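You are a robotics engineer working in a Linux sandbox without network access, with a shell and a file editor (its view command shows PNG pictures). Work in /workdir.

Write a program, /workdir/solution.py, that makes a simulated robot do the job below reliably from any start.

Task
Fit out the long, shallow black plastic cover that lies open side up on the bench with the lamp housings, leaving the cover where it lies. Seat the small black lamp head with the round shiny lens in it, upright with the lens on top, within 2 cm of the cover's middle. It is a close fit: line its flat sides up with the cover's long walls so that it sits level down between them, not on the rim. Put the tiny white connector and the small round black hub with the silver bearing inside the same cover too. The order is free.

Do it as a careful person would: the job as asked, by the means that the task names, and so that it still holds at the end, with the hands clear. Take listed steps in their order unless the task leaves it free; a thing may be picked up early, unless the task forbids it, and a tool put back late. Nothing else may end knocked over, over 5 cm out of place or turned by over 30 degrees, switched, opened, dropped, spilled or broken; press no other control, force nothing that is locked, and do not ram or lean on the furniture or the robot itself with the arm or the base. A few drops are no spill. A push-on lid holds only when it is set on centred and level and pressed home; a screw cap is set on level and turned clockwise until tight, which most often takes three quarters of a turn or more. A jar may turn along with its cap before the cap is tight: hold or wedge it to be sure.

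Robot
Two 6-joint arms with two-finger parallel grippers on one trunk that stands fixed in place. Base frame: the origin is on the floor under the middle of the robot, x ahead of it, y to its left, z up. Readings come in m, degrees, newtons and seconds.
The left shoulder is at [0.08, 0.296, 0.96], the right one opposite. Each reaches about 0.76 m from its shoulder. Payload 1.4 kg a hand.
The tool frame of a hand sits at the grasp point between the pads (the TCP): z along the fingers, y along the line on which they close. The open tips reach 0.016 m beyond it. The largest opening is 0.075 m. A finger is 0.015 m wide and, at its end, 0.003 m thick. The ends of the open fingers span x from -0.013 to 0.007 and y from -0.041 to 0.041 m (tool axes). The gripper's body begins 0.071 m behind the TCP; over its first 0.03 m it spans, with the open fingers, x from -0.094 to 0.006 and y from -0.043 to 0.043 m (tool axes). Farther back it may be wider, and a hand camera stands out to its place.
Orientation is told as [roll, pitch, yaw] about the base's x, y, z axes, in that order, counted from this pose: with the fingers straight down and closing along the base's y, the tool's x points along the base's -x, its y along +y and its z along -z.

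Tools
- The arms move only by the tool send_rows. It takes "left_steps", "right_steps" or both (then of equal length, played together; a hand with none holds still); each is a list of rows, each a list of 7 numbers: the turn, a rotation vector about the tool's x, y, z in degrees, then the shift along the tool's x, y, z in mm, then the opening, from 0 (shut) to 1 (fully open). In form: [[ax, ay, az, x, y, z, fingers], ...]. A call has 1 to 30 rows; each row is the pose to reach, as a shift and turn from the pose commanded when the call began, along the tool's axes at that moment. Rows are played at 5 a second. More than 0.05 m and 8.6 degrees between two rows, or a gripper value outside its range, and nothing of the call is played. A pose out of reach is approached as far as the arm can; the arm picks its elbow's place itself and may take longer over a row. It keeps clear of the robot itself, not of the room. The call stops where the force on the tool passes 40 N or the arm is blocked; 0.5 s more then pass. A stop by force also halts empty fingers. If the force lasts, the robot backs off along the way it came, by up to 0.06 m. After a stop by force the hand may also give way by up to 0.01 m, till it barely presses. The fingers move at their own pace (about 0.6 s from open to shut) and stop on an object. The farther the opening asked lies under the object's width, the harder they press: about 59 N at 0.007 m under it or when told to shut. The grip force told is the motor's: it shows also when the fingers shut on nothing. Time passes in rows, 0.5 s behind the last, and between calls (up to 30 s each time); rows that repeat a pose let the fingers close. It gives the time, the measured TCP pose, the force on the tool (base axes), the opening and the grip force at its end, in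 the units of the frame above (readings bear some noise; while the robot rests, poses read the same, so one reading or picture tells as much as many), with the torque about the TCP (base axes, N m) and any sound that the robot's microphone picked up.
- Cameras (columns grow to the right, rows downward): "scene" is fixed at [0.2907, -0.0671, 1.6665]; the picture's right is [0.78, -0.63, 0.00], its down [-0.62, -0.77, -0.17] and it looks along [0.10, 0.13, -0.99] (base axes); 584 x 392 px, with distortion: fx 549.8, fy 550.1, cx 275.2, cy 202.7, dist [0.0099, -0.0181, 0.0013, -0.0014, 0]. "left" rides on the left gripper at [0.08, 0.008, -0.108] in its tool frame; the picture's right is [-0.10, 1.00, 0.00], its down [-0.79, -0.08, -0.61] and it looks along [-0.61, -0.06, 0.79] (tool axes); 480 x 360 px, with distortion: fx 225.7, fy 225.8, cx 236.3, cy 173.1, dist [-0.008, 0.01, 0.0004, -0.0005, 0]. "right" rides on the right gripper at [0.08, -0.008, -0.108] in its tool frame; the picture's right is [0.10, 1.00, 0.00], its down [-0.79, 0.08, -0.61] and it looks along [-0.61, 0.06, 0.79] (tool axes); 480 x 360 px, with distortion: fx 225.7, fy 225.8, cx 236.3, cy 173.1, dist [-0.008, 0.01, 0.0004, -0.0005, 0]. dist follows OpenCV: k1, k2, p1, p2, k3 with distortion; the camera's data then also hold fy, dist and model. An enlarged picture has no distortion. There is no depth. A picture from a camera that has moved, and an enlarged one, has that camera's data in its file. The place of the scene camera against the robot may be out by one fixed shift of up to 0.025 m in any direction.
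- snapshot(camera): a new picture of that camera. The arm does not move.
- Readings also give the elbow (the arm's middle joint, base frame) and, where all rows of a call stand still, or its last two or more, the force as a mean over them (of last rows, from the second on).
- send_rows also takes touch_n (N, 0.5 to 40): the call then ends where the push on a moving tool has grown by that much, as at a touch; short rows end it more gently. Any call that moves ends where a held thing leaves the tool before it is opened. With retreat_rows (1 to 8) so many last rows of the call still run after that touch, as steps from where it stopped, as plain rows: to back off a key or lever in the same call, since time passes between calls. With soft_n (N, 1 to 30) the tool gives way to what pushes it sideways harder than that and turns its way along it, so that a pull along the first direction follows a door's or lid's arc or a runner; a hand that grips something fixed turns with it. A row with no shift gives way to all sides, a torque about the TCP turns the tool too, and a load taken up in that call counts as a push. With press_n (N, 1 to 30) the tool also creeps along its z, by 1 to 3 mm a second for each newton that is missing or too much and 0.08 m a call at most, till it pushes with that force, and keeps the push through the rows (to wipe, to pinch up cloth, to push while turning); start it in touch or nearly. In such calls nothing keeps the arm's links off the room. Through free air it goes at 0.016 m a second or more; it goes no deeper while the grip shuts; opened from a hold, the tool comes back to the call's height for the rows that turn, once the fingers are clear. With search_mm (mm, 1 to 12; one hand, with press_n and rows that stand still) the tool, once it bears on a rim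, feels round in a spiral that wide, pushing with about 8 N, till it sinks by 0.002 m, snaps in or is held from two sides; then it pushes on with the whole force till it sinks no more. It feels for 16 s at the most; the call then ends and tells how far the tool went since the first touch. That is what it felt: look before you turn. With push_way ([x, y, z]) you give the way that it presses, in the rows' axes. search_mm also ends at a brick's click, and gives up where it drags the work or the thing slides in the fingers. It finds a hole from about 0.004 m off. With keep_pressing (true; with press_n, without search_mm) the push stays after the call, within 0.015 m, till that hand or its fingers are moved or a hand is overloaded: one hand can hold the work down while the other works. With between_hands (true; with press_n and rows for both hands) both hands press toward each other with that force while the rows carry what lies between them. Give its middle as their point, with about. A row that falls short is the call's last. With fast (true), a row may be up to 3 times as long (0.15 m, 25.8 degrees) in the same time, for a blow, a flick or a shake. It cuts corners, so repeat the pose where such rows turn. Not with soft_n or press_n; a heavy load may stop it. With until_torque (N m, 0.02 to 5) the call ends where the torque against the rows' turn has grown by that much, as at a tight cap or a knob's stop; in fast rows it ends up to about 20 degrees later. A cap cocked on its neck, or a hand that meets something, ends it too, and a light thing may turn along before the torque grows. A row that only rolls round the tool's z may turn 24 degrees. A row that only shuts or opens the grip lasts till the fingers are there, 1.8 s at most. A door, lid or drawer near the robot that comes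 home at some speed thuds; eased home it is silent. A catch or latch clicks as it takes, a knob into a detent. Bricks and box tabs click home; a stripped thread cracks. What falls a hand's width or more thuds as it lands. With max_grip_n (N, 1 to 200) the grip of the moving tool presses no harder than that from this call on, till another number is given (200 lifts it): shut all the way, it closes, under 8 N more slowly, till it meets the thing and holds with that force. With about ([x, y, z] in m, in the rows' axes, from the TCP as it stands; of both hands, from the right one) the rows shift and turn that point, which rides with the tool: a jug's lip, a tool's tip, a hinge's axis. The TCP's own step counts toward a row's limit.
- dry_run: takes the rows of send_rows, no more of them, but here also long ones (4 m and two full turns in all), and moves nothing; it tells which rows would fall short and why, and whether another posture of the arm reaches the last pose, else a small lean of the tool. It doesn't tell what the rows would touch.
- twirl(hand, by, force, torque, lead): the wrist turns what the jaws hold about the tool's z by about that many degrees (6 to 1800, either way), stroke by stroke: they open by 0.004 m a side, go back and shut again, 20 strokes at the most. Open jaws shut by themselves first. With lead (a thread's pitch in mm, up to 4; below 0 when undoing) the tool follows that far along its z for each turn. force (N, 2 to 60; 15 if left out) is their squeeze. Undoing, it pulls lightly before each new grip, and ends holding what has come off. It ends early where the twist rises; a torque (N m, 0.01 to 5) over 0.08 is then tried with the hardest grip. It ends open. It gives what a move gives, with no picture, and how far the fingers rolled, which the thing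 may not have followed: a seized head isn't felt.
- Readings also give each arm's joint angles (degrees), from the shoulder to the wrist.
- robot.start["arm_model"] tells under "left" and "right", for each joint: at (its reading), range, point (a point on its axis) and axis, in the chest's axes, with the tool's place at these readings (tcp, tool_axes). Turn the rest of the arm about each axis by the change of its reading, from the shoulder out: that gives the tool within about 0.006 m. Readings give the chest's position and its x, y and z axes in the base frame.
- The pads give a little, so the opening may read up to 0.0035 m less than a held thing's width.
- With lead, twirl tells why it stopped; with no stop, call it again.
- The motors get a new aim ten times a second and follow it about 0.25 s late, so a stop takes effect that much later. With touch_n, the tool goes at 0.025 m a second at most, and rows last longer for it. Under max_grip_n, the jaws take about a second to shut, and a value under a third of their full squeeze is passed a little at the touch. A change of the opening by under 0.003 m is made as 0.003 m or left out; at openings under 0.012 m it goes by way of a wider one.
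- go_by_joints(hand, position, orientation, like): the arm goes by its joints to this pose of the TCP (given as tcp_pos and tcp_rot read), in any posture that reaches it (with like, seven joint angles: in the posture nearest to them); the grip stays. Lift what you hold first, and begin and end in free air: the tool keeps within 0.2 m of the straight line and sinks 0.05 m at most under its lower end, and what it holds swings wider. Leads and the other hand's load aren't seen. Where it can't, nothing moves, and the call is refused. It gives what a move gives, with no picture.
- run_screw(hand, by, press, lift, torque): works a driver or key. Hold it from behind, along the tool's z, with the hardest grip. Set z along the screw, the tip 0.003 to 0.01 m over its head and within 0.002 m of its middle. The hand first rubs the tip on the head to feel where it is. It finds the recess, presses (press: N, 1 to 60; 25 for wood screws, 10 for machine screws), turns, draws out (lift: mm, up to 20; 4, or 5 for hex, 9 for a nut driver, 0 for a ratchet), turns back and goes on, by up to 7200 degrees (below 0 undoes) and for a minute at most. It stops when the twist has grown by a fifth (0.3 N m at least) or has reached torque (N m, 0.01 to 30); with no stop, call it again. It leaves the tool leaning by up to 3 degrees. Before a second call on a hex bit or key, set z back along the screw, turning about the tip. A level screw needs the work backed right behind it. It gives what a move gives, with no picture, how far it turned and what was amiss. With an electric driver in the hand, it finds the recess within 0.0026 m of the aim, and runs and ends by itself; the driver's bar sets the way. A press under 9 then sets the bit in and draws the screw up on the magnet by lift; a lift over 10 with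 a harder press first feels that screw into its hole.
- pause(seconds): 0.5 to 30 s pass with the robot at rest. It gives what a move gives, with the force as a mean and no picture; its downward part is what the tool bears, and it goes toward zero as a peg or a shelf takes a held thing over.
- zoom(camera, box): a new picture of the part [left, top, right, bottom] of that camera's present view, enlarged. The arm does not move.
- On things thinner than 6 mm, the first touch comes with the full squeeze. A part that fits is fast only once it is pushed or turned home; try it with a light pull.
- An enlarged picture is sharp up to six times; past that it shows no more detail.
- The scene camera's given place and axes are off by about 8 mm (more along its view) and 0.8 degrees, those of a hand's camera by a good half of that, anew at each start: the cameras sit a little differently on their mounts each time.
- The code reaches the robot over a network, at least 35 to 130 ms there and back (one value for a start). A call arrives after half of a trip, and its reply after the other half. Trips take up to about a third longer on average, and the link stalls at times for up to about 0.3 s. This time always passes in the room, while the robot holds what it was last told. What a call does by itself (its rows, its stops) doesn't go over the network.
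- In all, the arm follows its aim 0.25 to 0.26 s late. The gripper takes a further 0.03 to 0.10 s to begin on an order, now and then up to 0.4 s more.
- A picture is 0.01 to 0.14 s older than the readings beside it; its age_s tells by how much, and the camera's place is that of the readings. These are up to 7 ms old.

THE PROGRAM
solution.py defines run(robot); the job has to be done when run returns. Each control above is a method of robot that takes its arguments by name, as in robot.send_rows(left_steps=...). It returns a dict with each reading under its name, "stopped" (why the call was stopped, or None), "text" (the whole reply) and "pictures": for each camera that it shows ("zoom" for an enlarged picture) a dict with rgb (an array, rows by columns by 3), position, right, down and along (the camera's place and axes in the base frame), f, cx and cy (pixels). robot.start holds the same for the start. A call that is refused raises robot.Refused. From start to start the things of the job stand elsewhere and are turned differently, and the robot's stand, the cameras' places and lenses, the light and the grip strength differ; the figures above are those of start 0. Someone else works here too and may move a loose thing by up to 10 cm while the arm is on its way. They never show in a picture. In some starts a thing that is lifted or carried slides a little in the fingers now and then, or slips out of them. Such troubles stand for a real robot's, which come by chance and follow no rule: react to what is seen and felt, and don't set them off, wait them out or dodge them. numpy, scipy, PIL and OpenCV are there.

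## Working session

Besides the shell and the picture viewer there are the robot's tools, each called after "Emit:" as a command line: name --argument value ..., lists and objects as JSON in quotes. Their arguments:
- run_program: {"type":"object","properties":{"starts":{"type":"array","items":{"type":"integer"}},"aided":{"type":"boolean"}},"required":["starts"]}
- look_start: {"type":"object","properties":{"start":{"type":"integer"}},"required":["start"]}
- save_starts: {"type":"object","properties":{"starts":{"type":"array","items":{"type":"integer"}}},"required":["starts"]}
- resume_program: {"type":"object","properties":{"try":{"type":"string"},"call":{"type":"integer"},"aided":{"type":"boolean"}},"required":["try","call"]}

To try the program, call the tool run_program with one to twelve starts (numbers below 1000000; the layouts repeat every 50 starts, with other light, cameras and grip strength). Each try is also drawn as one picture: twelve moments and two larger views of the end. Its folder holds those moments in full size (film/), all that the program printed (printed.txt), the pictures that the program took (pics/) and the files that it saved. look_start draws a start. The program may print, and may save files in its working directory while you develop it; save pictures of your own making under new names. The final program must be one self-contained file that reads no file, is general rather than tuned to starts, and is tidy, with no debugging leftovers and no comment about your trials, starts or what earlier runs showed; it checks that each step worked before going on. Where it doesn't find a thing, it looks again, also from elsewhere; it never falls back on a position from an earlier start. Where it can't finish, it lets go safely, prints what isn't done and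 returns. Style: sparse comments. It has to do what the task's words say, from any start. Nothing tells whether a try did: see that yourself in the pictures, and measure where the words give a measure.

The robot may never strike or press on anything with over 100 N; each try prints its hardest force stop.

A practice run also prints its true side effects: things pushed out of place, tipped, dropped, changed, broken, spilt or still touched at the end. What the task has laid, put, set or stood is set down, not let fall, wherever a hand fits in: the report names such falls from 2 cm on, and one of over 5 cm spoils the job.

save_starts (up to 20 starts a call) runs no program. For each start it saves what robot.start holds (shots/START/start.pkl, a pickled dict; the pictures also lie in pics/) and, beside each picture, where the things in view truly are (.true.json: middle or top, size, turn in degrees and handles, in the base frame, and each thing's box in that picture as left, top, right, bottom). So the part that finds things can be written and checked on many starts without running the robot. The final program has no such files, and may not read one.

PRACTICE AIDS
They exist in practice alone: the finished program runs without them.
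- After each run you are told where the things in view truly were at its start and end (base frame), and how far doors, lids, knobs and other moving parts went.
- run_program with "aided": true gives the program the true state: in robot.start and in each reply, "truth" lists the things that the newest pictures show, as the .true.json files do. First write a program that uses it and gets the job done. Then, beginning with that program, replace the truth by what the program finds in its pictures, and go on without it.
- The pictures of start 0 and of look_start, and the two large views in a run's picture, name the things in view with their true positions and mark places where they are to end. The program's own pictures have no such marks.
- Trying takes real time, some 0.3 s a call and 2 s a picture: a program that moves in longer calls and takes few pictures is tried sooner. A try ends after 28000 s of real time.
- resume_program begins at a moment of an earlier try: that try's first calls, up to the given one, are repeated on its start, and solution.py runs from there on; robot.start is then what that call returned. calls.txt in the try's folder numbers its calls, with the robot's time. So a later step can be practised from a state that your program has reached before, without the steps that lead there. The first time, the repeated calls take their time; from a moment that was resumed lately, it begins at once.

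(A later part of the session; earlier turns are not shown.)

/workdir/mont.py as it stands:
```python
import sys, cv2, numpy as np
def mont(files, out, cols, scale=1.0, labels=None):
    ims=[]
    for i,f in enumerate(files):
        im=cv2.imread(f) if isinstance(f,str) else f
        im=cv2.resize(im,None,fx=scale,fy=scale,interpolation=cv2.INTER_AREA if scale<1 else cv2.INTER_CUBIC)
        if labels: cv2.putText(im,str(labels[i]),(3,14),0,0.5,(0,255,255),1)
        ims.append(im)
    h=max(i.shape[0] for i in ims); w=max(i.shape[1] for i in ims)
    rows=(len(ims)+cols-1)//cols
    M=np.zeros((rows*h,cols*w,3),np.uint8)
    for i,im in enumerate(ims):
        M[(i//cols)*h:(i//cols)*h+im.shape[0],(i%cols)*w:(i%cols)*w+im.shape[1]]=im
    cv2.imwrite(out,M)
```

View /workdir/v/m1.png

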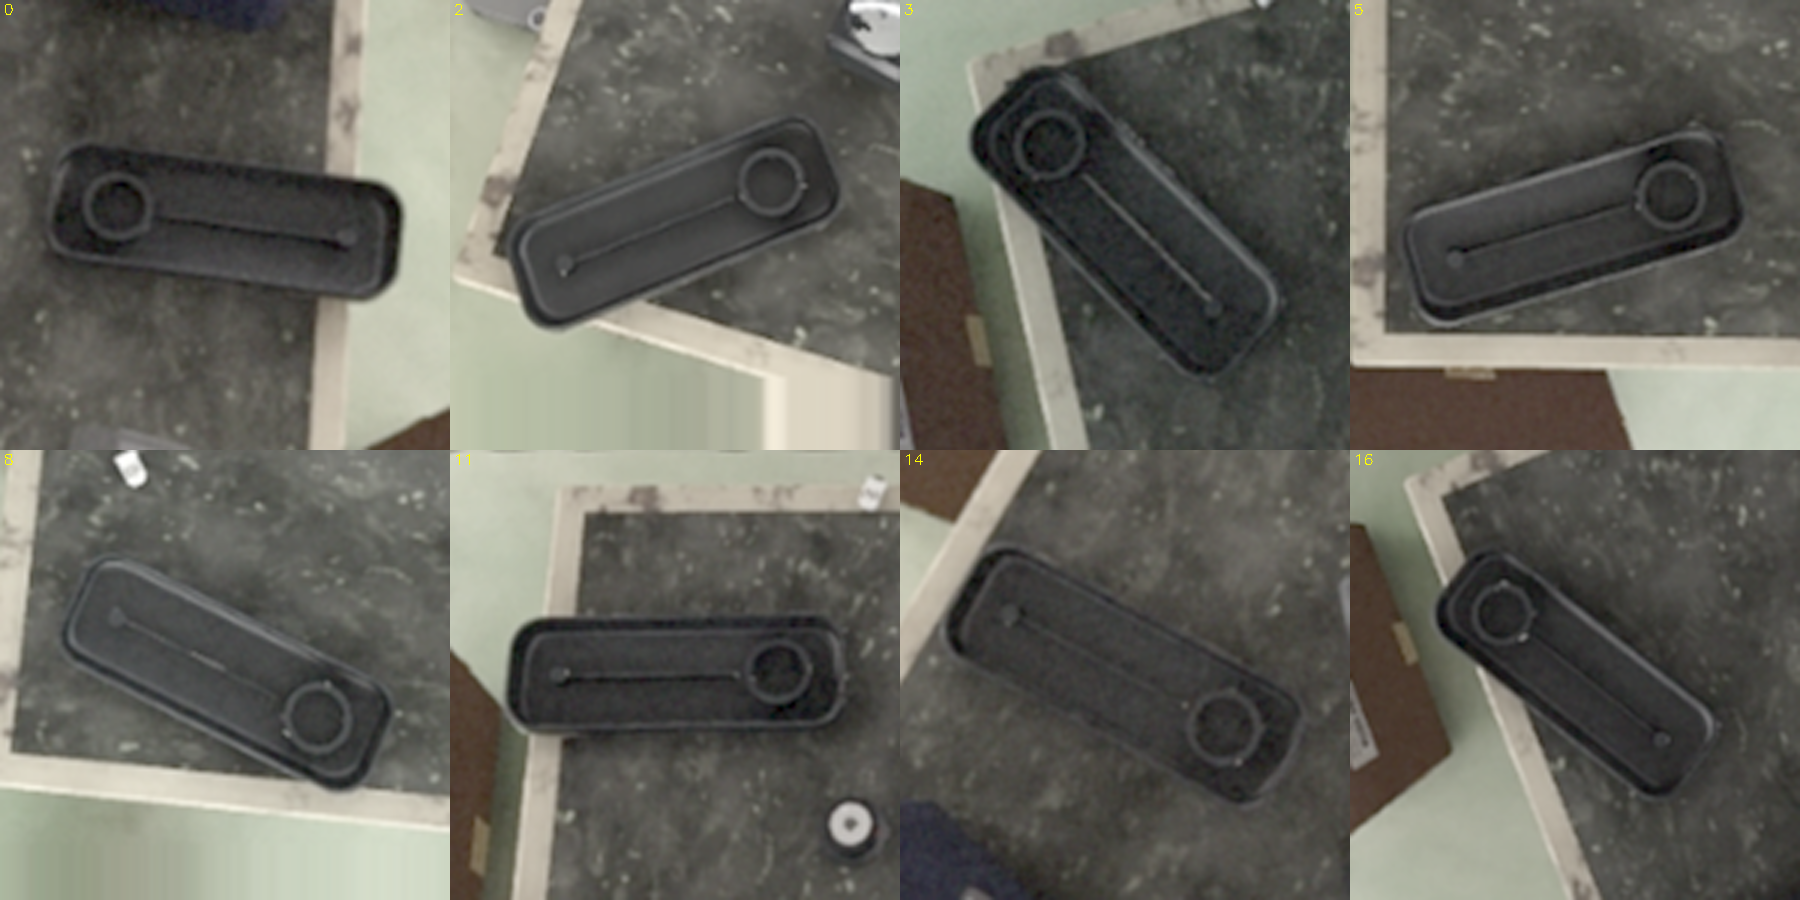

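View /workdir/v/m2.png

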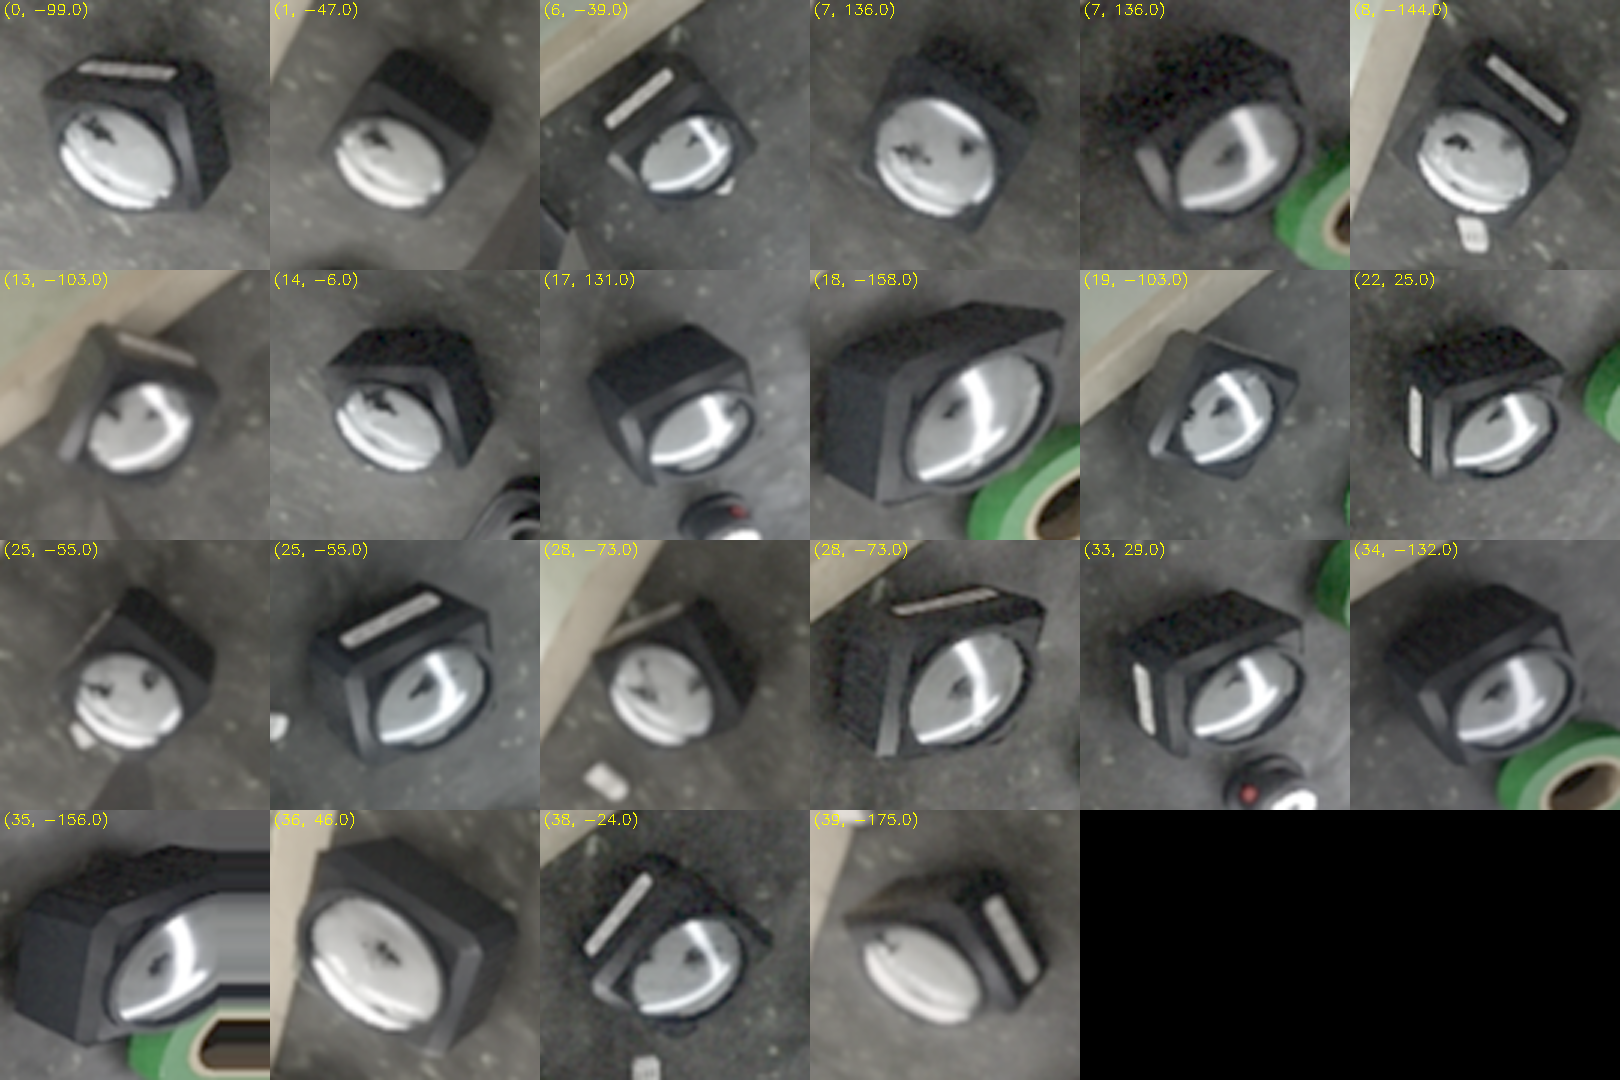

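```bash
cd /workdir; cat > solution.py <<'E'
import numpy as np, pickle, time
def run(robot):
    st = robot.start
    print([k for k in st])
    print(st.get('truth'))
    out = {}
    T = {t['name']: t for t in st['truth']} if isinstance(st['truth'], list) else None
    r = robot.snapshot(camera='scene')
    print(r['text']); print(r.keys()); print(r.get('truth'))
    tr = r['truth']
    if isinstance(tr, dict): tr = tr.get('things', tr)
    p = st['pictures']['scene']
    def proj(X):
        d = np.array(X) - p['position']
        return p['cx'] + p['f'] * d @ p['right'] / (d @ p['along']), p['cy'] + p['f'] * d @ p['down'] / (d @ p['along'])
    for t in tr:
        if t['name'] in ('lamp head', 'black yoke cover', 'dropped connector', 'red-dot spindle hub'):
            u, v = proj(t['centre'])
            h = 70 if 'cover' in t['name'] else 35
            t0 = time.time()
            z = robot.zoom(camera='scene', box=[int(u - h), int(v - h), int(u + h), int(v + h)])
            print(t['name'], z['text'], time.time() - t0)
            print({k: (v.shape if k == 'rgb' else v) for k, v in z['pictures']['zoom'].items()})
    z = robot.zoom(camera='left', box=[0, 0, 480, 360])
    print({k: (v.shape if k == 'rgb' else v) for k, v in z['pictures']['zoom'].items()})
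    z = robot.zoom(camera='left', box=[60, 60, 180, 150])
    print({k: (v.shape if k == 'rgb' else v) for k, v in z['pictures']['zoom'].items()})
    t0 = time.time()
    r = robot.send_rows(left_steps=[[0, 0, 0, 0, 0, 20, 0.5], [0, 0, 0, 0, 0, 40, 0.0], [0, 0, 0, 0, 0, 40, 0.0]])
    print(r['text'], r.keys(), r['pictures'].keys(), time.time() - t0)
    r = robot.dry_run(right_steps=[[0, 0, 0, -300, 100, 150, 1]])
    print(r['text'], r.keys())
    r = robot.go_by_joints(hand='right', position=[0.52, -0.1, 0.86], orientation=[0, -30, 20])
    print(r['text'], r.keys(), r['pictures'].keys())
    r = robot.snapshot(camera='right')
    print(r['text'])
    r = robot.snapshot(camera='left')
    r = robot.snapshot(camera='scene')
    r = robot.pause(seconds=1)
    print(r['text'])
E
cat > kin.py <<'E'
import numpy as np, pickle
from scipy.spatial.transform import Rotation as Rot
d=pickle.load(open('shots/0/start.pkl','rb'))
for s in [0,3,12]:
    d=pickle.load(open(f'shots/{s}/start.pkl','rb'))
    for h in ['left','right']:
        m=d['arm_model'][h]
        P=np.array(m['point']);A=np.array(m['axis']);at=np.array(m['at'])
        ref=np.array([0,0,0,90,90,90,0.])
        R=np.eye(3);t=np.zeros(3)
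        pts=[];ax=[]
        for i in range(7):
            pts.append(R@P[i]+t);ax.append(R@A[i])
            if i==2: continue
            Ri=Rot.from_rotvec(A[i]/np.linalg.norm(A[i])*np.radians(ref[i]-at[i])).as_matrix()
            t=R@(P[i]-Ri@P[i])+t;R=R@Ri
        print(s,h,np.round(pts,4).tolist(),np.round(ax,3).tolist(),np.round(R@m['tcp']+t,4),np.round(R@np.array(m['tool_axes']).T,3).tolist())
E
python kin.py
```

```text
0 left [[0.06, 0.3, -0.0409], [0.08, 0.3, 0.0], [0.08, 0.3, 0.0], [0.08, 0.3, 0.264], [0.325, 0.3, 0.324], [0.3645, 0.3, 0.25], [0.325, 0.3, 0.2147]] [[0.0, 0.0, -1.0], [0.0, 1.0, 0.0], [0.0, 0.0, 0.0], [0.0, 1.0, -0.0], [0.0, 1.0, -0.0], [1.0, -0.0, -0.0], [0.0, 0.0, 1.0]] [0.281  0.3    0.0837] [[-1.0, 0.0, -0.0], [0.0, 1.0, -0.0], [0.0, -0.0, -1.0]]
0 right [[0.06, -0.3, -0.0409], [0.08, -0.3, 0.0], [0.08, -0.3, 0.0], [0.08, -0.3, 0.264], [0.3251, -0.2999, 0.324], [0.3645, -0.2999, 0.25], [0.325, -0.2999, 0.2147]] [[0.0, 0.0, 1.0], [-0.0, 1.0, 0.0], [0.0, 0.0, 0.0], [-0.0, 1.0, 0.0], [-0.0, 1.0, -0.0], [-1.0, -0.0, 0.0], [-0.0, 0.0, -1.0]] [ 0.281  -0.2999  0.0837] [[-1.0, 0.0, -0.0], [-0.0, 1.0, 0.0], [0.0, 0.0, -1.0]]
3 left [[0.06, 0.3, -0.0409], [0.08, 0.3, 0.0], [0.08, 0.3, 0.0], [0.08, 0.3, 0.264], [0.325, 0.2999, 0.324], [0.3645, 0.3, 0.25], [0.325, 0.3, 0.2147]] [[0.0, 0.0, -1.0], [0.0, 1.0, 0.0], [0.0, 0.0, 0.0], [0.0, 1.0, 0.0], [0.0, 1.0, 0.0], [1.0, -0.0, -0.0], [0.0, 0.0, 1.0]] [0.281  0.3001 0.0837] [[-1.0, 0.0, -0.0], [0.0, 1.0, -0.0], [0.0, -0.0, -1.0]]
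3 right [[0.06, -0.3, -0.0409], [0.08, -0.3, 0.0], [0.08, -0.3, 0.0], [0.08, -0.3, 0.2641], [0.325, -0.3, 0.324], [0.3645, -0.3001, 0.2499], [0.325, -0.3, 0.2147]] [[0.0, 0.0, 1.0], [-0.0, 1.0, 0.0], [0.0, 0.0, 0.0], [-0.0, 1.0, 0.0], [-0.0, 1.0, 0.0], [-1.0, -0.0, 0.0], [-0.0, -0.0, -1.0]] [ 0.281  -0.3     0.0837] [[-1.0, 0.0, -0.0], [0.0, 1.0, -0.0], [0.0, -0.0, -1.0]]
12 left [[0.06, 0.3, -0.0409], [0.08, 0.3, -0.0], [0.08, 0.3, -0.0], [0.08, 0.3, 0.264], [0.325, 0.3, 0.3239], [0.3645, 0.3, 0.25], [0.325, 0.2999, 0.2146]] [[0.0, 0.0, -1.0], [0.0, 1.0, 0.0], [0.0, 0.0, 0.0], [0.0, 1.0, -0.0], [0.0, 1.0, 0.0], [1.0, -0.0, -0.0], [0.0, 0.0, 1.0]] [0.281  0.3    0.0837] [[-1.0, -0.0, -0.0], [0.0, 1.0, -0.0], [0.0, -0.0, -1.0]]
12 right [[0.06, -0.3, -0.0409], [0.08, -0.3, 0.0], [0.08, -0.3, 0.0], [0.08, -0.3, 0.264], [0.325, -0.2999, 0.324], [0.3645, -0.3, 0.25], [0.325, -0.3, 0.2147]] [[0.0, 0.0, 1.0], [-0.0, 1.0, 0.0], [0.0, 0.0, 0.0], [-0.0, 1.0, -0.0], [-0.0, 1.0, -0.0], [-1.0, -0.0, 0.0], [-0.0, -0.0, -1.0]] [ 0.281  -0.3     0.0837] [[-1.0, 0.0, -0.0], [0.0, 1.0, -0.0], [0.0, -0.0, -1.0]]
```

Emit:
run_program --starts '[0]' --aided true

```text
start 0: the program ran to its end; ended at 5 s after 14 calls; force stops 0; side effects: none; picture: runs/004_start0/film.png
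truly, at the start (base frame, m): lamp head middle [0.399, 0.064, 0.778], turned -99.0 degrees; black yoke cover middle [0.616, 0.008, 0.761], turned 133.0 degrees; dropped connector middle [0.316, 0.04, 0.753], turned 118.0 degrees; red-dot spindle hub middle [0.489, 0.156, 0.761], turned 139.0 degrees; insulating tape middle [0.382, 0.184, 0.759], turned 45.0 degrees; red-dot hub bearing middle [0.489, 0.156, 0.775], slid to 0.0 (shut 0.0, open 0.007); black lamp housing middle [0.713, 0.167, 0.845], turned 31.0 degrees; black lamp housing middle [0.63, 0.564, 0.845], turned 55.0 degrees
truly, at the end (base frame, m): lamp head middle [0.399, 0.064, 0.778], turned -99.0 degrees; black yoke cover middle [0.616, 0.008, 0.761], turned 133.0 degrees; dropped connector middle [0.316, 0.04, 0.753], turned 118.0 degrees; red-dot spindle hub middle [0.489, 0.156, 0.761], turned 139.0 degrees; insulating tape middle [0.382, 0.184, 0.759], turned 45.0 degrees; red-dot hub bearing middle [0.489, 0.156, 0.775], slid to 0.0 (shut 0.0, open 0.007); black lamp housing middle [0.713, 0.167, 0.845], turned 31.0 degrees; black lamp housing middle [0.63, 0.564, 0.845], turned 55.0 degrees
truly, parts that move: red-dot hub bearing slides from 0 (shut) to 7 (open) mm: 0 at the start, 0 to 0 on the way, 0 at the end
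s', 'left_tcp_rot', 'left_wrist_force', 'left_ft_torque', 'left_opening', 'left_finger_force', 'left_joint angles', 'left_elbow', 'right_tcp_pos', 'right_tcp_rot', 'right_wrist_force', 'right_ft_torque', 'right_opening', 'right_finger_force', 'right_joint angles', 'right_elbow', "left joints allow a turn about the tool's z of", 'chest position', 'chest axes', 'truth', 'pictures']) dict_keys([]) 0.5442111492156982
right hand would fall short: row 1 (row 1: joint 4 at its end (1 is at the shoulder); short by 0.158 m and 0.0 degrees; no clear posture reaches the last pose from here) dict_keys(['stopped', 'text', 'right hand would fall short', 'truth', 'pictures'])
t: 3.1
left_tcp_pos: [0.3696, 0.2326, 0.9291]
left_tcp_rot: [-0.5, -0.5, 0.1]
left_wrist_force: [-0.8, -0.3, 2.2]
left_ft_torque: [-0.03, 0.07, 0.04]
left_opening: 0.0
left_finger_force: 44.3
left_joint angles: [10.6, 19.5, 0.0, 93.2, 66.7, 89.6, 10.7]
left_elbow: [0.1661, 0.28, 1.2091]
right_tcp_pos: [0.5174, -0.0996, 0.8612]
right_tcp_rot: [0.6, -29.8, 19.8]
right_wrist_force: [-7.5, -1.5, -0.8]
right_ft_torque: [0.05, 0.0, -0.01]
right_opening: 0.075
right_finger_force: 0.1
right_joint angles: [23.8, 37.0, 0.0, 85.1, 28.2, 91.5, 3.5]
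right_elbow: [0.224, -0.228, 1.1709]
chest position: [-0.0, 0.0, 0.96]
chest axes: [[1.0, 0.0, 0.0], [0.0, 1.0, 0.0], [0.0, 0.0, 1.0]] dict_keys(['stopped', 'text', 't', 'left_tcp_pos', 'left_tcp_rot', 'left_wrist_force', 'left_ft_torque', 'left_opening', 'left_finger_force', 'left_joint angles', 'left_elbow', 'right_tcp_pos', 'right_tcp_rot', 'right_wrist_force', 'right_ft_torque', 'right_opening', 'right_finger_force', 'right_joint angles', 'right_elbow', 'chest position', 'chest axes', 'truth', 'pictures']) dict_keys([])
taken
t: 5.0
left_tcp_pos: [0.3694, 0.2325, 0.929]
left_tcp_rot: [-0.5, -0.5, 0.1]
left_wrist_force: [-0.1, 0.6, 0.6]
left_mean force: [-0.3, 0.3, 1.53]
left_ft_torque: [0.01, 0.03, -0.01]
left_opening: 0.0
left_finger_force: 44.4
left_joint angles: [10.6, 19.5, 0.0, 93.2, 66.7, 89.6, 10.7]
left_elbow: [0.1661, 0.28, 1.2091]
right_tcp_pos: [0.5174, -0.0993, 0.8614]
right_tcp_rot: [0.6, -29.8, 19.8]
right_wrist_force: [-2.7, -1.5, 0.3]
right_mean force: [-3.73, -1.42, -0.26]
right_ft_torque: [0.03, 0.04, 0.0]
right_opening: 0.075
right_finger_force: 0.1
right_joint angles: [23.9, 37.0, 0.0, 85.1, 28.2, 91.5, 3.5]
right_elbow: [0.2231, -0.2279, 1.1709]
chest position: [-0.0, 0.0, 0.96]
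chest axes: [[1.0, 0.0, 0.0], [0.0, 1.0, 0.0], [0.0, 0.0, 1.0]]
```

```bash
cd /workdir; ls runs/004_start0 runs/004_start0/*/; cat runs/004_start0/calls.txt; cut -c1-420 runs/004_start0/printed.txt | head -50 | grep -v "^left_\|^right_"
```

```text
runs/004_start0:
calls.txt
film
film.png
pics
printed.txt
solution.py

runs/004_start0/film/:
00_0s.png
01_0s.png
02_0s.png
03_0s.png
04_0s.png
05_0s.png
06_3s.png
07_3s.png
08_3s.png
09_3s.png
10_5s.png
11_5s.png

runs/004_start0/pics/:
000_left.json
000_left.png
000_right.json
000_right.png
000_scene.json
000_scene.png
001_scene.json
001_scene.png
002_zoom.json
002_zoom.png
003_zoom.json
003_zoom.png
004_zoom.json
004_zoom.png
005_zoom.json
005_zoom.png
006_zoom.json
006_zoom.png
007_zoom.json
007_zoom.png
011_right.json
011_right.png
012_left.json
012_left.png
013_scene.json
013_scene.png
1 0.1 s snapshot
2 0.2 s zoom
3 0.3 s zoom
4 0.4 s zoom
5 0.5 s zoom
6 0.6 s zoom
7 0.7 s zoom
8 1.9 s send_rows
9 2.0 s dry_run
10 3.1 s go_by_joints
11 3.1 s snapshot
12 3.2 s snapshot
13 3.3 s snapshot
14 5.0 s pause
['stopped', 'text', 't', 'left_tcp_pos', 'left_tcp_rot', 'left_wrist_force', 'left_ft_torque', 'left_opening', 'left_finger_force', 'left_joint angles', 'left_elbow', 'right_tcp_pos', 'right_tcp_rot', 'right_wrist_force', 'right_ft_torque', 'right_opening', 'right_finger_force', 'right_joint angles', 'right_elbow', 'chest position', 'chest axes', 'truth', 'pictures', 'arm_model']
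[{'name': 'lamp head', 'centre': [0.399, 0.064, 0.778], 'size': [0.056, 0.056, 0.056], 'yaw': -99.0, 'tilt': 0, 'foot_top_z': [0.75, 0.806]}, {'name': 'black yoke cover', 'centre': [0.616, 0.008, 0.761], 'size': [0.2, 0.07, 0.022], 'yaw': 133.0, 'tilt': 0, 'foot_top_z': [0.75, 0.772]}, {'name': 'dropped connector', 'centre': [0.316, 0.04, 0.753], 'size': [0.018, 0.012, 0.006], 'yaw': 118.0, 'tilt': 0, 'foot_top_z': [
taken
dict_keys(['stopped', 'text', 'taken', 'truth', 'pictures'])
[{'name': 'lamp head', 'centre': [0.399, 0.064, 0.778], 'size': [0.056, 0.056, 0.056], 'yaw': -99.0, 'tilt': 0, 'foot_top_z': [0.75, 0.806]}, {'name': 'black yoke cover', 'centre': [0.616, 0.008, 0.761], 'size': [0.2, 0.07, 0.022], 'yaw': 133.0, 'tilt': 0, 'foot_top_z': [0.75, 0.772]}, {'name': 'dropped connector', 'centre': [0.316, 0.04, 0.753], 'size': [0.018, 0.012, 0.006], 'yaw': 118.0, 'tilt': 0, 'foot_top_z': [
lamp head 5.60 times; it has an f, cx and cy of its own 0.5118255615234375
{'position': array([ 0.2907, -0.0671,  1.6665]), 'right': array([ 0.7787, -0.6274,  0.    ]), 'down': array([-0.6185, -0.7677, -0.1674]), 'along': array([ 0.105 ,  0.1304, -0.9859]), 'f': 3077.4, 'cx': 287.3, 'cy': 261.0, 'age_s': 0.038, 'rgb': (391, 584, 3)}
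black yoke cover 2.79 times; it has an f, cx and cy of its own 0.47699809074401855
{'position': array([ 0.2907, -0.0671,  1.6665]), 'right': array([ 0.7787, -0.6274,  0.    ]), 'down': array([-0.6185, -0.7677, -0.1674]), 'along': array([ 0.105 ,  0.1304, -0.9859]), 'f': 1535.9, 'cx': -46.0, 'cy': 373.7, 'age_s': 0.038, 'rgb': (391, 584, 3)}
dropped connector 5.60 times; it has an f, cx and cy of its own 0.43061280250549316
{'position': array([ 0.2907, -0.0671,  1.6665]), 'right': array([ 0.7787, -0.6274,  0.    ]), 'down': array([-0.6185, -0.7677, -0.1674]), 'along': array([ 0.105 ,  0.1304, -0.9859]), 'f': 3077.4, 'cx': 455.1, 'cy': 15.1, 'age_s': 0.028, 'rgb': (391, 584, 3)}
red-dot spindle hub 5.59 times; it has an f, cx and cy of its own 0.4333205223083496
{'position': array([ 0.2907, -0.0671,  1.6665]), 'right': array([ 0.7787, -0.6274,  0.    ]), 'down': array([-0.6185, -0.7677, -0.1674]), 'along': array([ 0.105 ,  0.1304, -0.9859]), 'f': 3073.6, 'cx': 248.3, 'cy': 663.6, 'age_s': 0.039, 'rgb': (391, 584, 3)}
{'position': array([0.2901, 0.2408, 1.0711]), 'right': array([ 0.098 ,  0.9951, -0.0068]), 'down': array([ 0.7873, -0.0734,  0.6122]), 'along': array([ 0.6087, -0.0653, -0.7907]), 'f': 224.6, 'cx': 236.0, 'cy': 172.5, 'age_s': 0.048, 'rgb': (358, 480, 3)}
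{'position': array([0.2901, 0.2408, 1.0711]), 'right': array([ 0.098 ,  0.9951, -0.0068]), 'down': array([ 0.7873, -0.0734,  0.6122]), 'along': array([ 0.6087, -0.0653, -0.7907]), 'f': 896.7, 'cx': 702.1, 'cy': 450.0, 'age_s': 0.048, 'rgb': (358, 480, 3)}
t: 1.9
left joints allow a turn about the tool's z of: [130.0, -110.0]
chest position: [-0.0, 0.0, 0.96]
chest axes: [[1.0, 0.0, 0.0], [0.0, 1.0, 0.0], [0.0, 0.0, 1.0]] dict_keys(['stopped', 'text', 't', 'left_tcp_pos', 'left_tcp_rot', 'left_wrist_force', 'left_ft_torque', 'left_opening', 'left_finger_force', 'left_joint angles', 'left_elbow', 'right_tcp_pos', 'right_tcp_rot', 'right_wrist_force', 'right_ft_torque', 'right_opening', 'right_finger_force', 'right_joint angles', 'right_elbow', "left joints allow a turn abo
right hand would fall short: row 1 (row 1: joint 4 at its end (1 is at the shoulder); short by 0.158 m and 0.0 degrees; no clear posture reaches the last pose from here) dict_keys(['stopped', 'text', 'right hand would fall short', 'truth', 'pictures'])
t: 3.1
```

```bash
cd /workdir; python -c "
from mont import *
g=lambda f:(255*(cv2.imread('runs/004_start0/pics/'+f+'.png')/255.)**0.55).astype(np.uint8)
mont([g(f) for f in ['002_zoom','003_zoom','004_zoom','005_zoom','007_zoom','011_right','012_left','013_scene']]+[cv2.imread('runs/004_start0/film/11_5s.png')],'v/m1.png',3,1.0)
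"
```

```text
(no output)
```

View /workdir/v/m1.png

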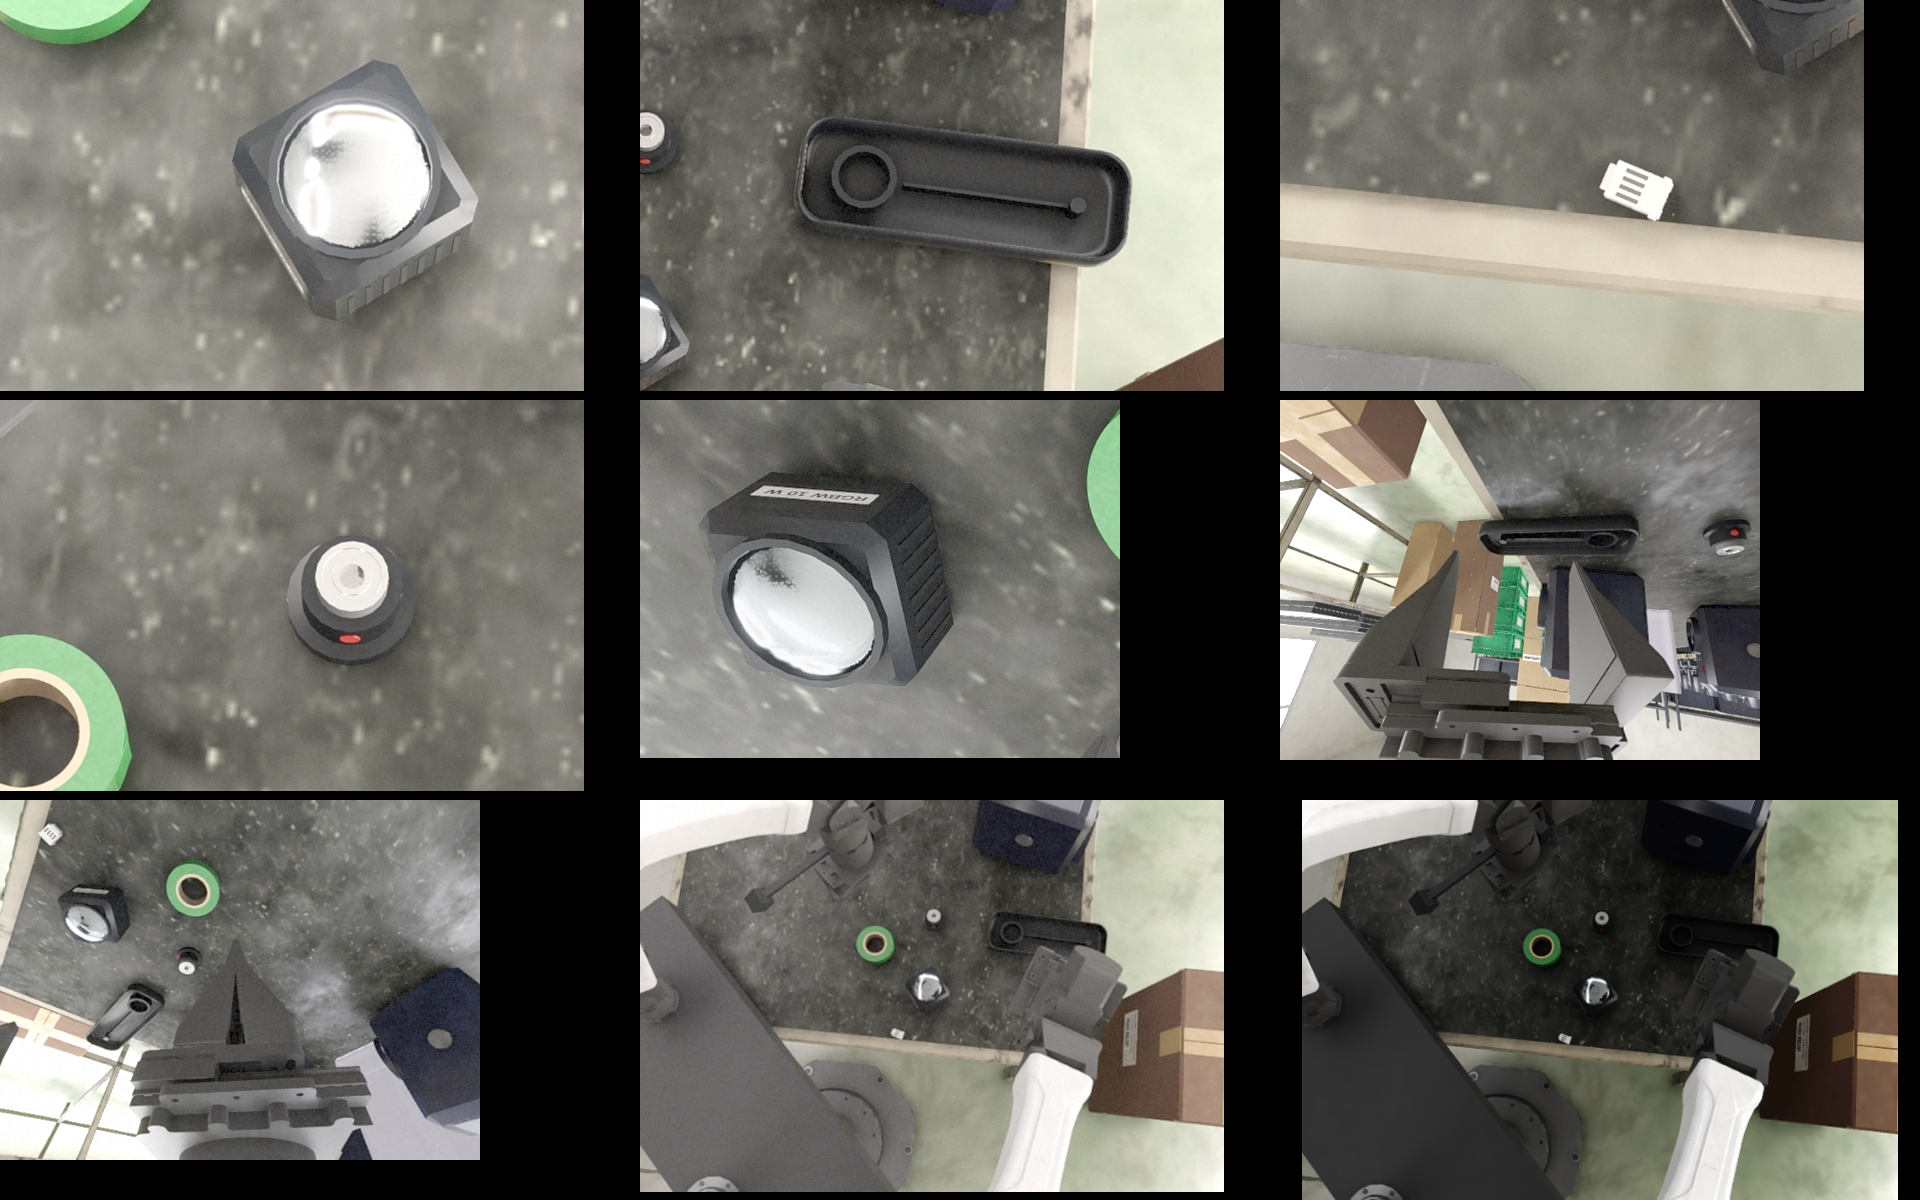

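```bash
cd /workdir; mkdir -p dev; cat > dev/base.py <<'E'
import numpy as np, cv2
from scipy.spatial.transform import Rotation
BENCH=0.75
DOWN=np.diag([-1.0,1.0,-1.0])
def pose(R=None,p=(0,0,0)):
    T=np.eye(4)
    if R is not None: T[:3,:3]=R
    T[:3,3]=p
    return T
def rot(v): return Rotation.from_rotvec(v).as_matrix()
def rotvec(R): return Rotation.from_matrix(R).as_rotvec()
def inv(T): return pose(T[:3,:3].T,-T[:3,:3].T@T[:3,3])
def apply(T,P): return np.asarray(P)@T[:3,:3].T+T[:3,3]
def tool_pose(p,heading,lean,roll=0):
    return pose(Rotation.from_euler('xyz',[roll,-lean,heading],degrees=True).as_matrix()@DOWN,p)
def ik(hand,T):
    side=1 if hand=='left' else -1
    x,z=T[:3,0],T[:3,2]
    C=T[:3,3]-0.1663*z-0.044*x-np.array([0.06,0.3*side,0.96])
    az=np.arctan2(C[1],C[0])
    er=np.array([np.cos(az),np.sin(az),0]);et=np.array([-np.sin(az),np.cos(az),0])
    pitch=np.arctan2(z@er,-z[2])
    swing=np.arcsin(np.clip(z@et,-1,1))
    n=np.cos(pitch)*er+np.array([0,0,np.sin(pitch)])
    roll=np.arctan2(np.cross(n,-x)@(-z),-x@n)
    wr=np.hypot(C[0],C[1])-0.02-0.074*np.sin(pitch);wz=C[2]+0.074*np.cos(pitch)
    L=np.hypot(wr,wz)
    a,b=0.264,0.2522
    c=np.clip((a*a+L*L-b*b)/(2*a*L),-1,1)
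    q2=90-np.degrees(np.arctan2(wz,wr)+np.arccos(c))
    q3=193.76-np.degrees(np.arccos(np.clip((a*a+b*b-L*L)/(2*a*b),-1,1)))
    q4=180-np.degrees(pitch)-q2-q3
    return np.array([-side*np.degrees(az),q2,q3,q4,90+side*np.degrees(swing),side*np.degrees(roll)]),L
E
cat > dev/truth.py <<'E'
import json
def truth(s):
    T={};hs=[]
    for c in ['scene','left','right']:
        for t in json.load(open(f'/workdir/shots/{s%50}/pics/000_{c}.true.json'))['things']:
            if 'housing' in t['name']:
                if t['centre'] not in [h['centre'] for h in hs]: hs.append(t)
            else: T[{'black yoke cover':'cover','lamp head':'lamp','red-dot spindle hub':'hub','dropped connector':'connector','insulating tape':'tape'}.get(t['name'],t['name'])]=t
    T['housings']=hs
    return T
E
cd dev; python -c "
from base import *; from truth import *
import pickle
d=pickle.load(open('../shots/3/start.pkl','rb'))
for h in ['left','right']:
    r=d[h+'_tcp_rot'];print(ik(h,tool_pose(d[h+'_tcp_pos'],r[2],-r[1],r[0])),d[h+'_joint angles'])
print(ik('right',tool_pose([0.5174, -0.0996, 0.8612],19.8,29.8,0.6)),[23.8, 37.0, 0.0, 85.1, 28.2, 91.5, 3.5])
def minlean(h,p,heads,Lm=0.495):
    for lean in range(0,75,2):
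        for hd in heads:
            ok=True
            for dz in (0,0.04):
                q,L=ik(h,tool_pose([p[0],p[1],p[2]+dz],hd,lean))
                ok&= L<Lm and abs(q[5])<110 and abs(q[3])<84
            if ok: return lean
    return 99
for s in range(40):
    T=truth(s);c=T['cover'];u=np.array([np.cos(np.radians(c['yaw'])),np.sin(np.radians(c['yaw'])),0])
    o=''
    for h in ['left','right']:
        P=np.array(c['centre']);P[2]=0.795
        l=T['lamp'];Q=np.array(l['centre']);Q[2]=0.792
        H=np.array(T['hub']['centre']);H[2]=0.775
        K=np.array(T['connector']['centre']);K[2]=0.765
        A=range(-180,180,15)
        o+=' | %s lamp %2d>%2d hub %2d>%2d/%2d con %2d'%(h[0],minlean(h,Q,l['yaw']+90*np.arange(4)),minlean(h,P,c['yaw']+90*np.arange(4)),minlean(h,H,A),minlean(h,P+0.06*u-[0,0,0.02],A),minlean(h,P-0.06*u-[0,0,0.02],A),minlean(h,K,T['connector']['yaw']+90*np.arange(4)))
    print('%2d'%s,o)
"
```

```text
(array([42.91638214, 14.59625587, 84.10290566, 81.21670848, 90.35060215,
       42.81664833]), np.float64(0.4220131400740532)) [42.9, 14.5, 0.0, 84.2, 81.1, 90.3, 42.8]
(array([29.31927629, 13.04622357, 81.54644262, 85.02716037, 89.52516203,
       29.22032805]), np.float64(0.428536924193587)) [29.3, 13.1, 0.0, 81.5, 85.1, 89.5, 29.2]
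(array([23.81769573, 36.96596177, 85.12914215, 28.12914473, 91.3965686 ,
        3.48674789]), np.float64(0.41933511288401415)) [23.8, 37.0, 0.0, 85.1, 28.2, 91.5, 3.5]
 0  | l lamp  0>42 hub  0>26/56 con  0 | r lamp 10>44 hub 40>40/46 con  0
 1  | l lamp  0>48 hub  0>50/34 con 32 | r lamp  0>24 hub 50>36/ 0 con  0
 2  | l lamp  4>42 hub  0>30/46 con  0 | r lamp 24>12 hub 46>18/ 0 con  0
 3  | l lamp  0>40 hub  0>44/30 con 10 | r lamp  0>10 hub 38> 0/18 con  0
 4  | l lamp  0>42 hub  0>38/44 con  0 | r lamp  0> 0 hub 68> 0/20 con  0
 5  | l lamp  0>46 hub 20>44/48 con  0 | r lamp  0>30 hub 64>36/14 con  0
 6  | l lamp  0>18 hub 30>18/20 con  0 | r lamp  0> 0 hub 56> 0/20 con 12
 7  | l lamp  0>32 hub  0>28/34 con 22 | r lamp  0>26 hub 34>34/ 0 con  0
 8  | l lamp  0>38 hub  0>42/28 con  2 | r lamp  0>14 hub 24>28/ 0 con  0
 9  | l lamp  0>42 hub  0>44/28 con  0 | r lamp  0>18 hub 34> 0/22 con  0
10  | l lamp  0>44 hub  0>24/44 con  0 | r lamp 22>18 hub 40>22/ 0 con  0
11  | l lamp  0>32 hub  0>18/46 con  0 | r lamp 18> 0 hub 26> 0/16 con  0
12  | l lamp  0>22 hub  0>34/ 0 con  0 | r lamp 54> 0 hub 36> 0/ 0 con 16
13  | l lamp  0>60 hub  0>60/62 con 26 | r lamp  0>36 hub 74>20/44 con 32
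14  | l lamp  0>28 hub  0> 0/40 con  0 | r lamp  0>30 hub 32>26/34 con  0
15  | l lamp 20>36 hub 54>36/36 con 20 | r lamp 34>12 hub 56>24/ 0 con  6
16  | l lamp  0>44 hub 16>46/36 con  4 | r lamp 28>38 hub 52>22/40 con  0
17  | l lamp  0>32 hub  0>32/30 con  0 | r lamp  0> 0 hub 32> 0/ 0 con  0
18  | l lamp  0>44 hub  0>46/30 con  0 | r lamp  0> 0 hub 16>22/ 0 con  0
19  | l lamp  0>44 hub  0>30/46 con 30 | r lamp  0>26 hub 46>30/18 con  0
20  | l lamp  0>50 hub  0>52/46 con 22 | r lamp  0>32 hub 26>44/18 con 22
21  | l lamp  0>44 hub  0>26/50 con 34 | r lamp  0>26 hub 46>28/26 con  0
22  | l lamp  0>14 hub  0>14/ 0 con  0 | r lamp 16> 0 hub 99>24/ 0 con 22
23  | l lamp  0>26 hub  0>26/26 con  0 | r lamp  0>30 hub 99>40/14 con  0
24  | l lamp 18>18 hub 22>30/ 0 con  0 | r lamp 20> 0 hub 54> 0/ 0 con 12
25  | l lamp  0>44 hub  0>36/46 con  0 | r lamp  0>22 hub 36> 0/36 con  0
26  | l lamp  0>44 hub  0>44/44 con  0 | r lamp  0> 8 hub 24>20/ 0 con  0
27  | l lamp  0>28 hub  0>32/20 con  0 | r lamp 22> 0 hub 24>24/ 0 con  0
28  | l lamp  0>34 hub  0>34/32 con  0 | r lamp  0> 0 hub 28>22/ 0 con  0
29  | l lamp  0>38 hub  0>32/42 con 18 | r lamp 26>34 hub 44>18/46 con  0
30  | l lamp  0>30 hub  0>22/34 con  0 | r lamp 18>12 hub 64> 0/26 con  0
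31  | l lamp 22>50 hub 14>34/66 con  2 | r lamp  0>54 hub 50>32/60 con  0
32  | l lamp 12>99 hub  0>99/46 con 26 | r lamp 34>46 hub 66>64/30 con  0
33  | l lamp  0>36 hub  0>48/20 con  0 | r lamp  0>10 hub 34>18/ 0 con  0
34  | l lamp  0>30 hub  0>42/14 con  0 | r lamp  0> 0 hub 34> 0/ 0 con  0
35  | l lamp  0>46 hub  0>40/50 con  0 | r lamp  0>22 hub 38> 0/34 con  0
36  | l lamp  0>14 hub  0> 0/ 0 con  0 | r lamp  0> 0 hub 64> 0/ 0 con  0
37  | l lamp 14>32 hub  0>18/46 con  0 | r lamp  0>50 hub 54>36/52 con  0
38  | l lamp  0>16 hub  0>18/ 0 con  0 | r lamp  0>22 hub 28>36/ 0 con  4
39  | l lamp  0>20 hub  0> 0/28 con  0 | r lamp  0>24 hub 66>28/20 con  0
```

```bash
cd /workdir; cat > dev/exp1.py <<'E'
import pickle
LOG=[]
def rd(r,h):
    a=r[h+'_tcp_rot'];return tool_pose(r[h+'_tcp_pos'],a[2],-a[1],a[0])
class A:
    def __init__(s,robot,h): s.r=robot;s.h=h;s.last=robot.start;s.g=1.0
    @property
    def T(s): return rd(s.last,s.h)
    def go(s,G,g=None,hold=2,**k):
        if g is not None: s.g=g
        D=inv(s.T)@G
        w=np.degrees(rotvec(D[:3,:3]));t=D[:3,3]*1000
        n=int(max(1,np.ceil(np.linalg.norm(w)/7),np.ceil(np.linalg.norm(t)/30)))
        rows=[[*(w*i/n),*(t*i/n),s.g] for i in range(1,n+1)]
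        rows+=[rows[-1]]*hold
        s.last=s.r.send_rows(**{s.h+'_steps':[[float(x) for x in r] for r in rows]},**k)
        E=inv(G)@s.T
        print(s.h,'go',np.round(G[:3,3],3),'err mm',np.round((s.T[:3,3]-G[:3,3])*1000,1),'deg',np.round(np.degrees(rotvec(E[:3,:3])),1),s.last['stopped'],s.last[s.h+'_wrist_force'])
    def snap(s,tag):
        p=s.r.snapshot(camera=s.h)['pictures'][s.h]
        LOG.append(dict(tag=tag,cam=s.h,pic=p,T=s.T,q=s.last[s.h+'_joint angles'],open=s.last[s.h+'_opening']))
def run(robot):
    TR={t['name']:t for t in robot.start['truth']}
    L,R=A(robot,'left'),A(robot,'right')
    for a,sd in((L,1),(R,-1)):
        a.go(tool_pose(a.T[:3,3]*[1,1,0]+[0,0,1.04],0,15))
        a.go(tool_pose([0.27,0.47*sd,1.06],20*sd,20))
    r=robot.snapshot(camera='scene')
    TR.update({t['name']:t for t in r['truth']})
    LOG.append(dict(tag='scene',cam='scene',pic=r['pictures']['scene'],truth=TR))
    for j in range(3):
        for i in range(3):
            x,y=i*188,j*126
            LOG.append(dict(tag='tile',cam='scene',pic=robot.zoom(camera='scene',box=[x,y,x+208,y+140])['pictures']['zoom']))
    for a,sd,names in((R,-1,['lamp head','black yoke cover']),(L,1,['red-dot spindle hub','lamp head'])):
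        for n in names:
            c=np.array(TR[n]['centre'])
            az=np.degrees(np.arctan2(c[1]-0.3*sd,c[0]-0.06))
            hd=az+(TR[n]['yaw']-az+45)%90-45 if 'hub' not in n else az
            lean=30
            while ik(a.h,tool_pose([c[0],c[1],0.8],hd,lean))[1]>0.495: lean+=2
            print(n,hd,lean)
            a.go(tool_pose([c[0],c[1],0.96] if 'hub' not in n else [c[0]-0.05,c[1],0.96],hd,lean))
            zs=(0.92,0.88,0.85,0.83,0.81,0.80,0.83,0.88) if 'lamp' not in n else (0.92,0.88,0.85,0.83,0.88)
            for z in zs:
                G=tool_pose([c[0],c[1],z+(0.01 if 'hub' in n else 0)],hd,lean)
                a.go(G);a.go(G)
                a.snap(n)
            if 'cover' in n:
                for d in ([0,.003,0],[0,.006,0],[0,.003,0],[0,0,0],[0,-.003,0],[0,0,0],[.003,0,0],[0,0,0]):
                    a.go(tool_pose(np.array([c[0],c[1],0.88])+d,hd,lean));a.snap('wiggle')
                LOG.append(dict(tag='arm',cam='scene',pic=robot.snapshot(camera='scene')['pictures']['scene'],T=a.T))
            a.go(tool_pose([c[0]-0.05,c[1],0.96],hd,lean))
        a.go(tool_pose([0.27,0.47*sd,1.06],20*sd,20))
    pickle.dump(LOG,open('log.pkl','wb'))
E
cat dev/base.py dev/exp1.py > solution.py
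```

```text
(no output)
```

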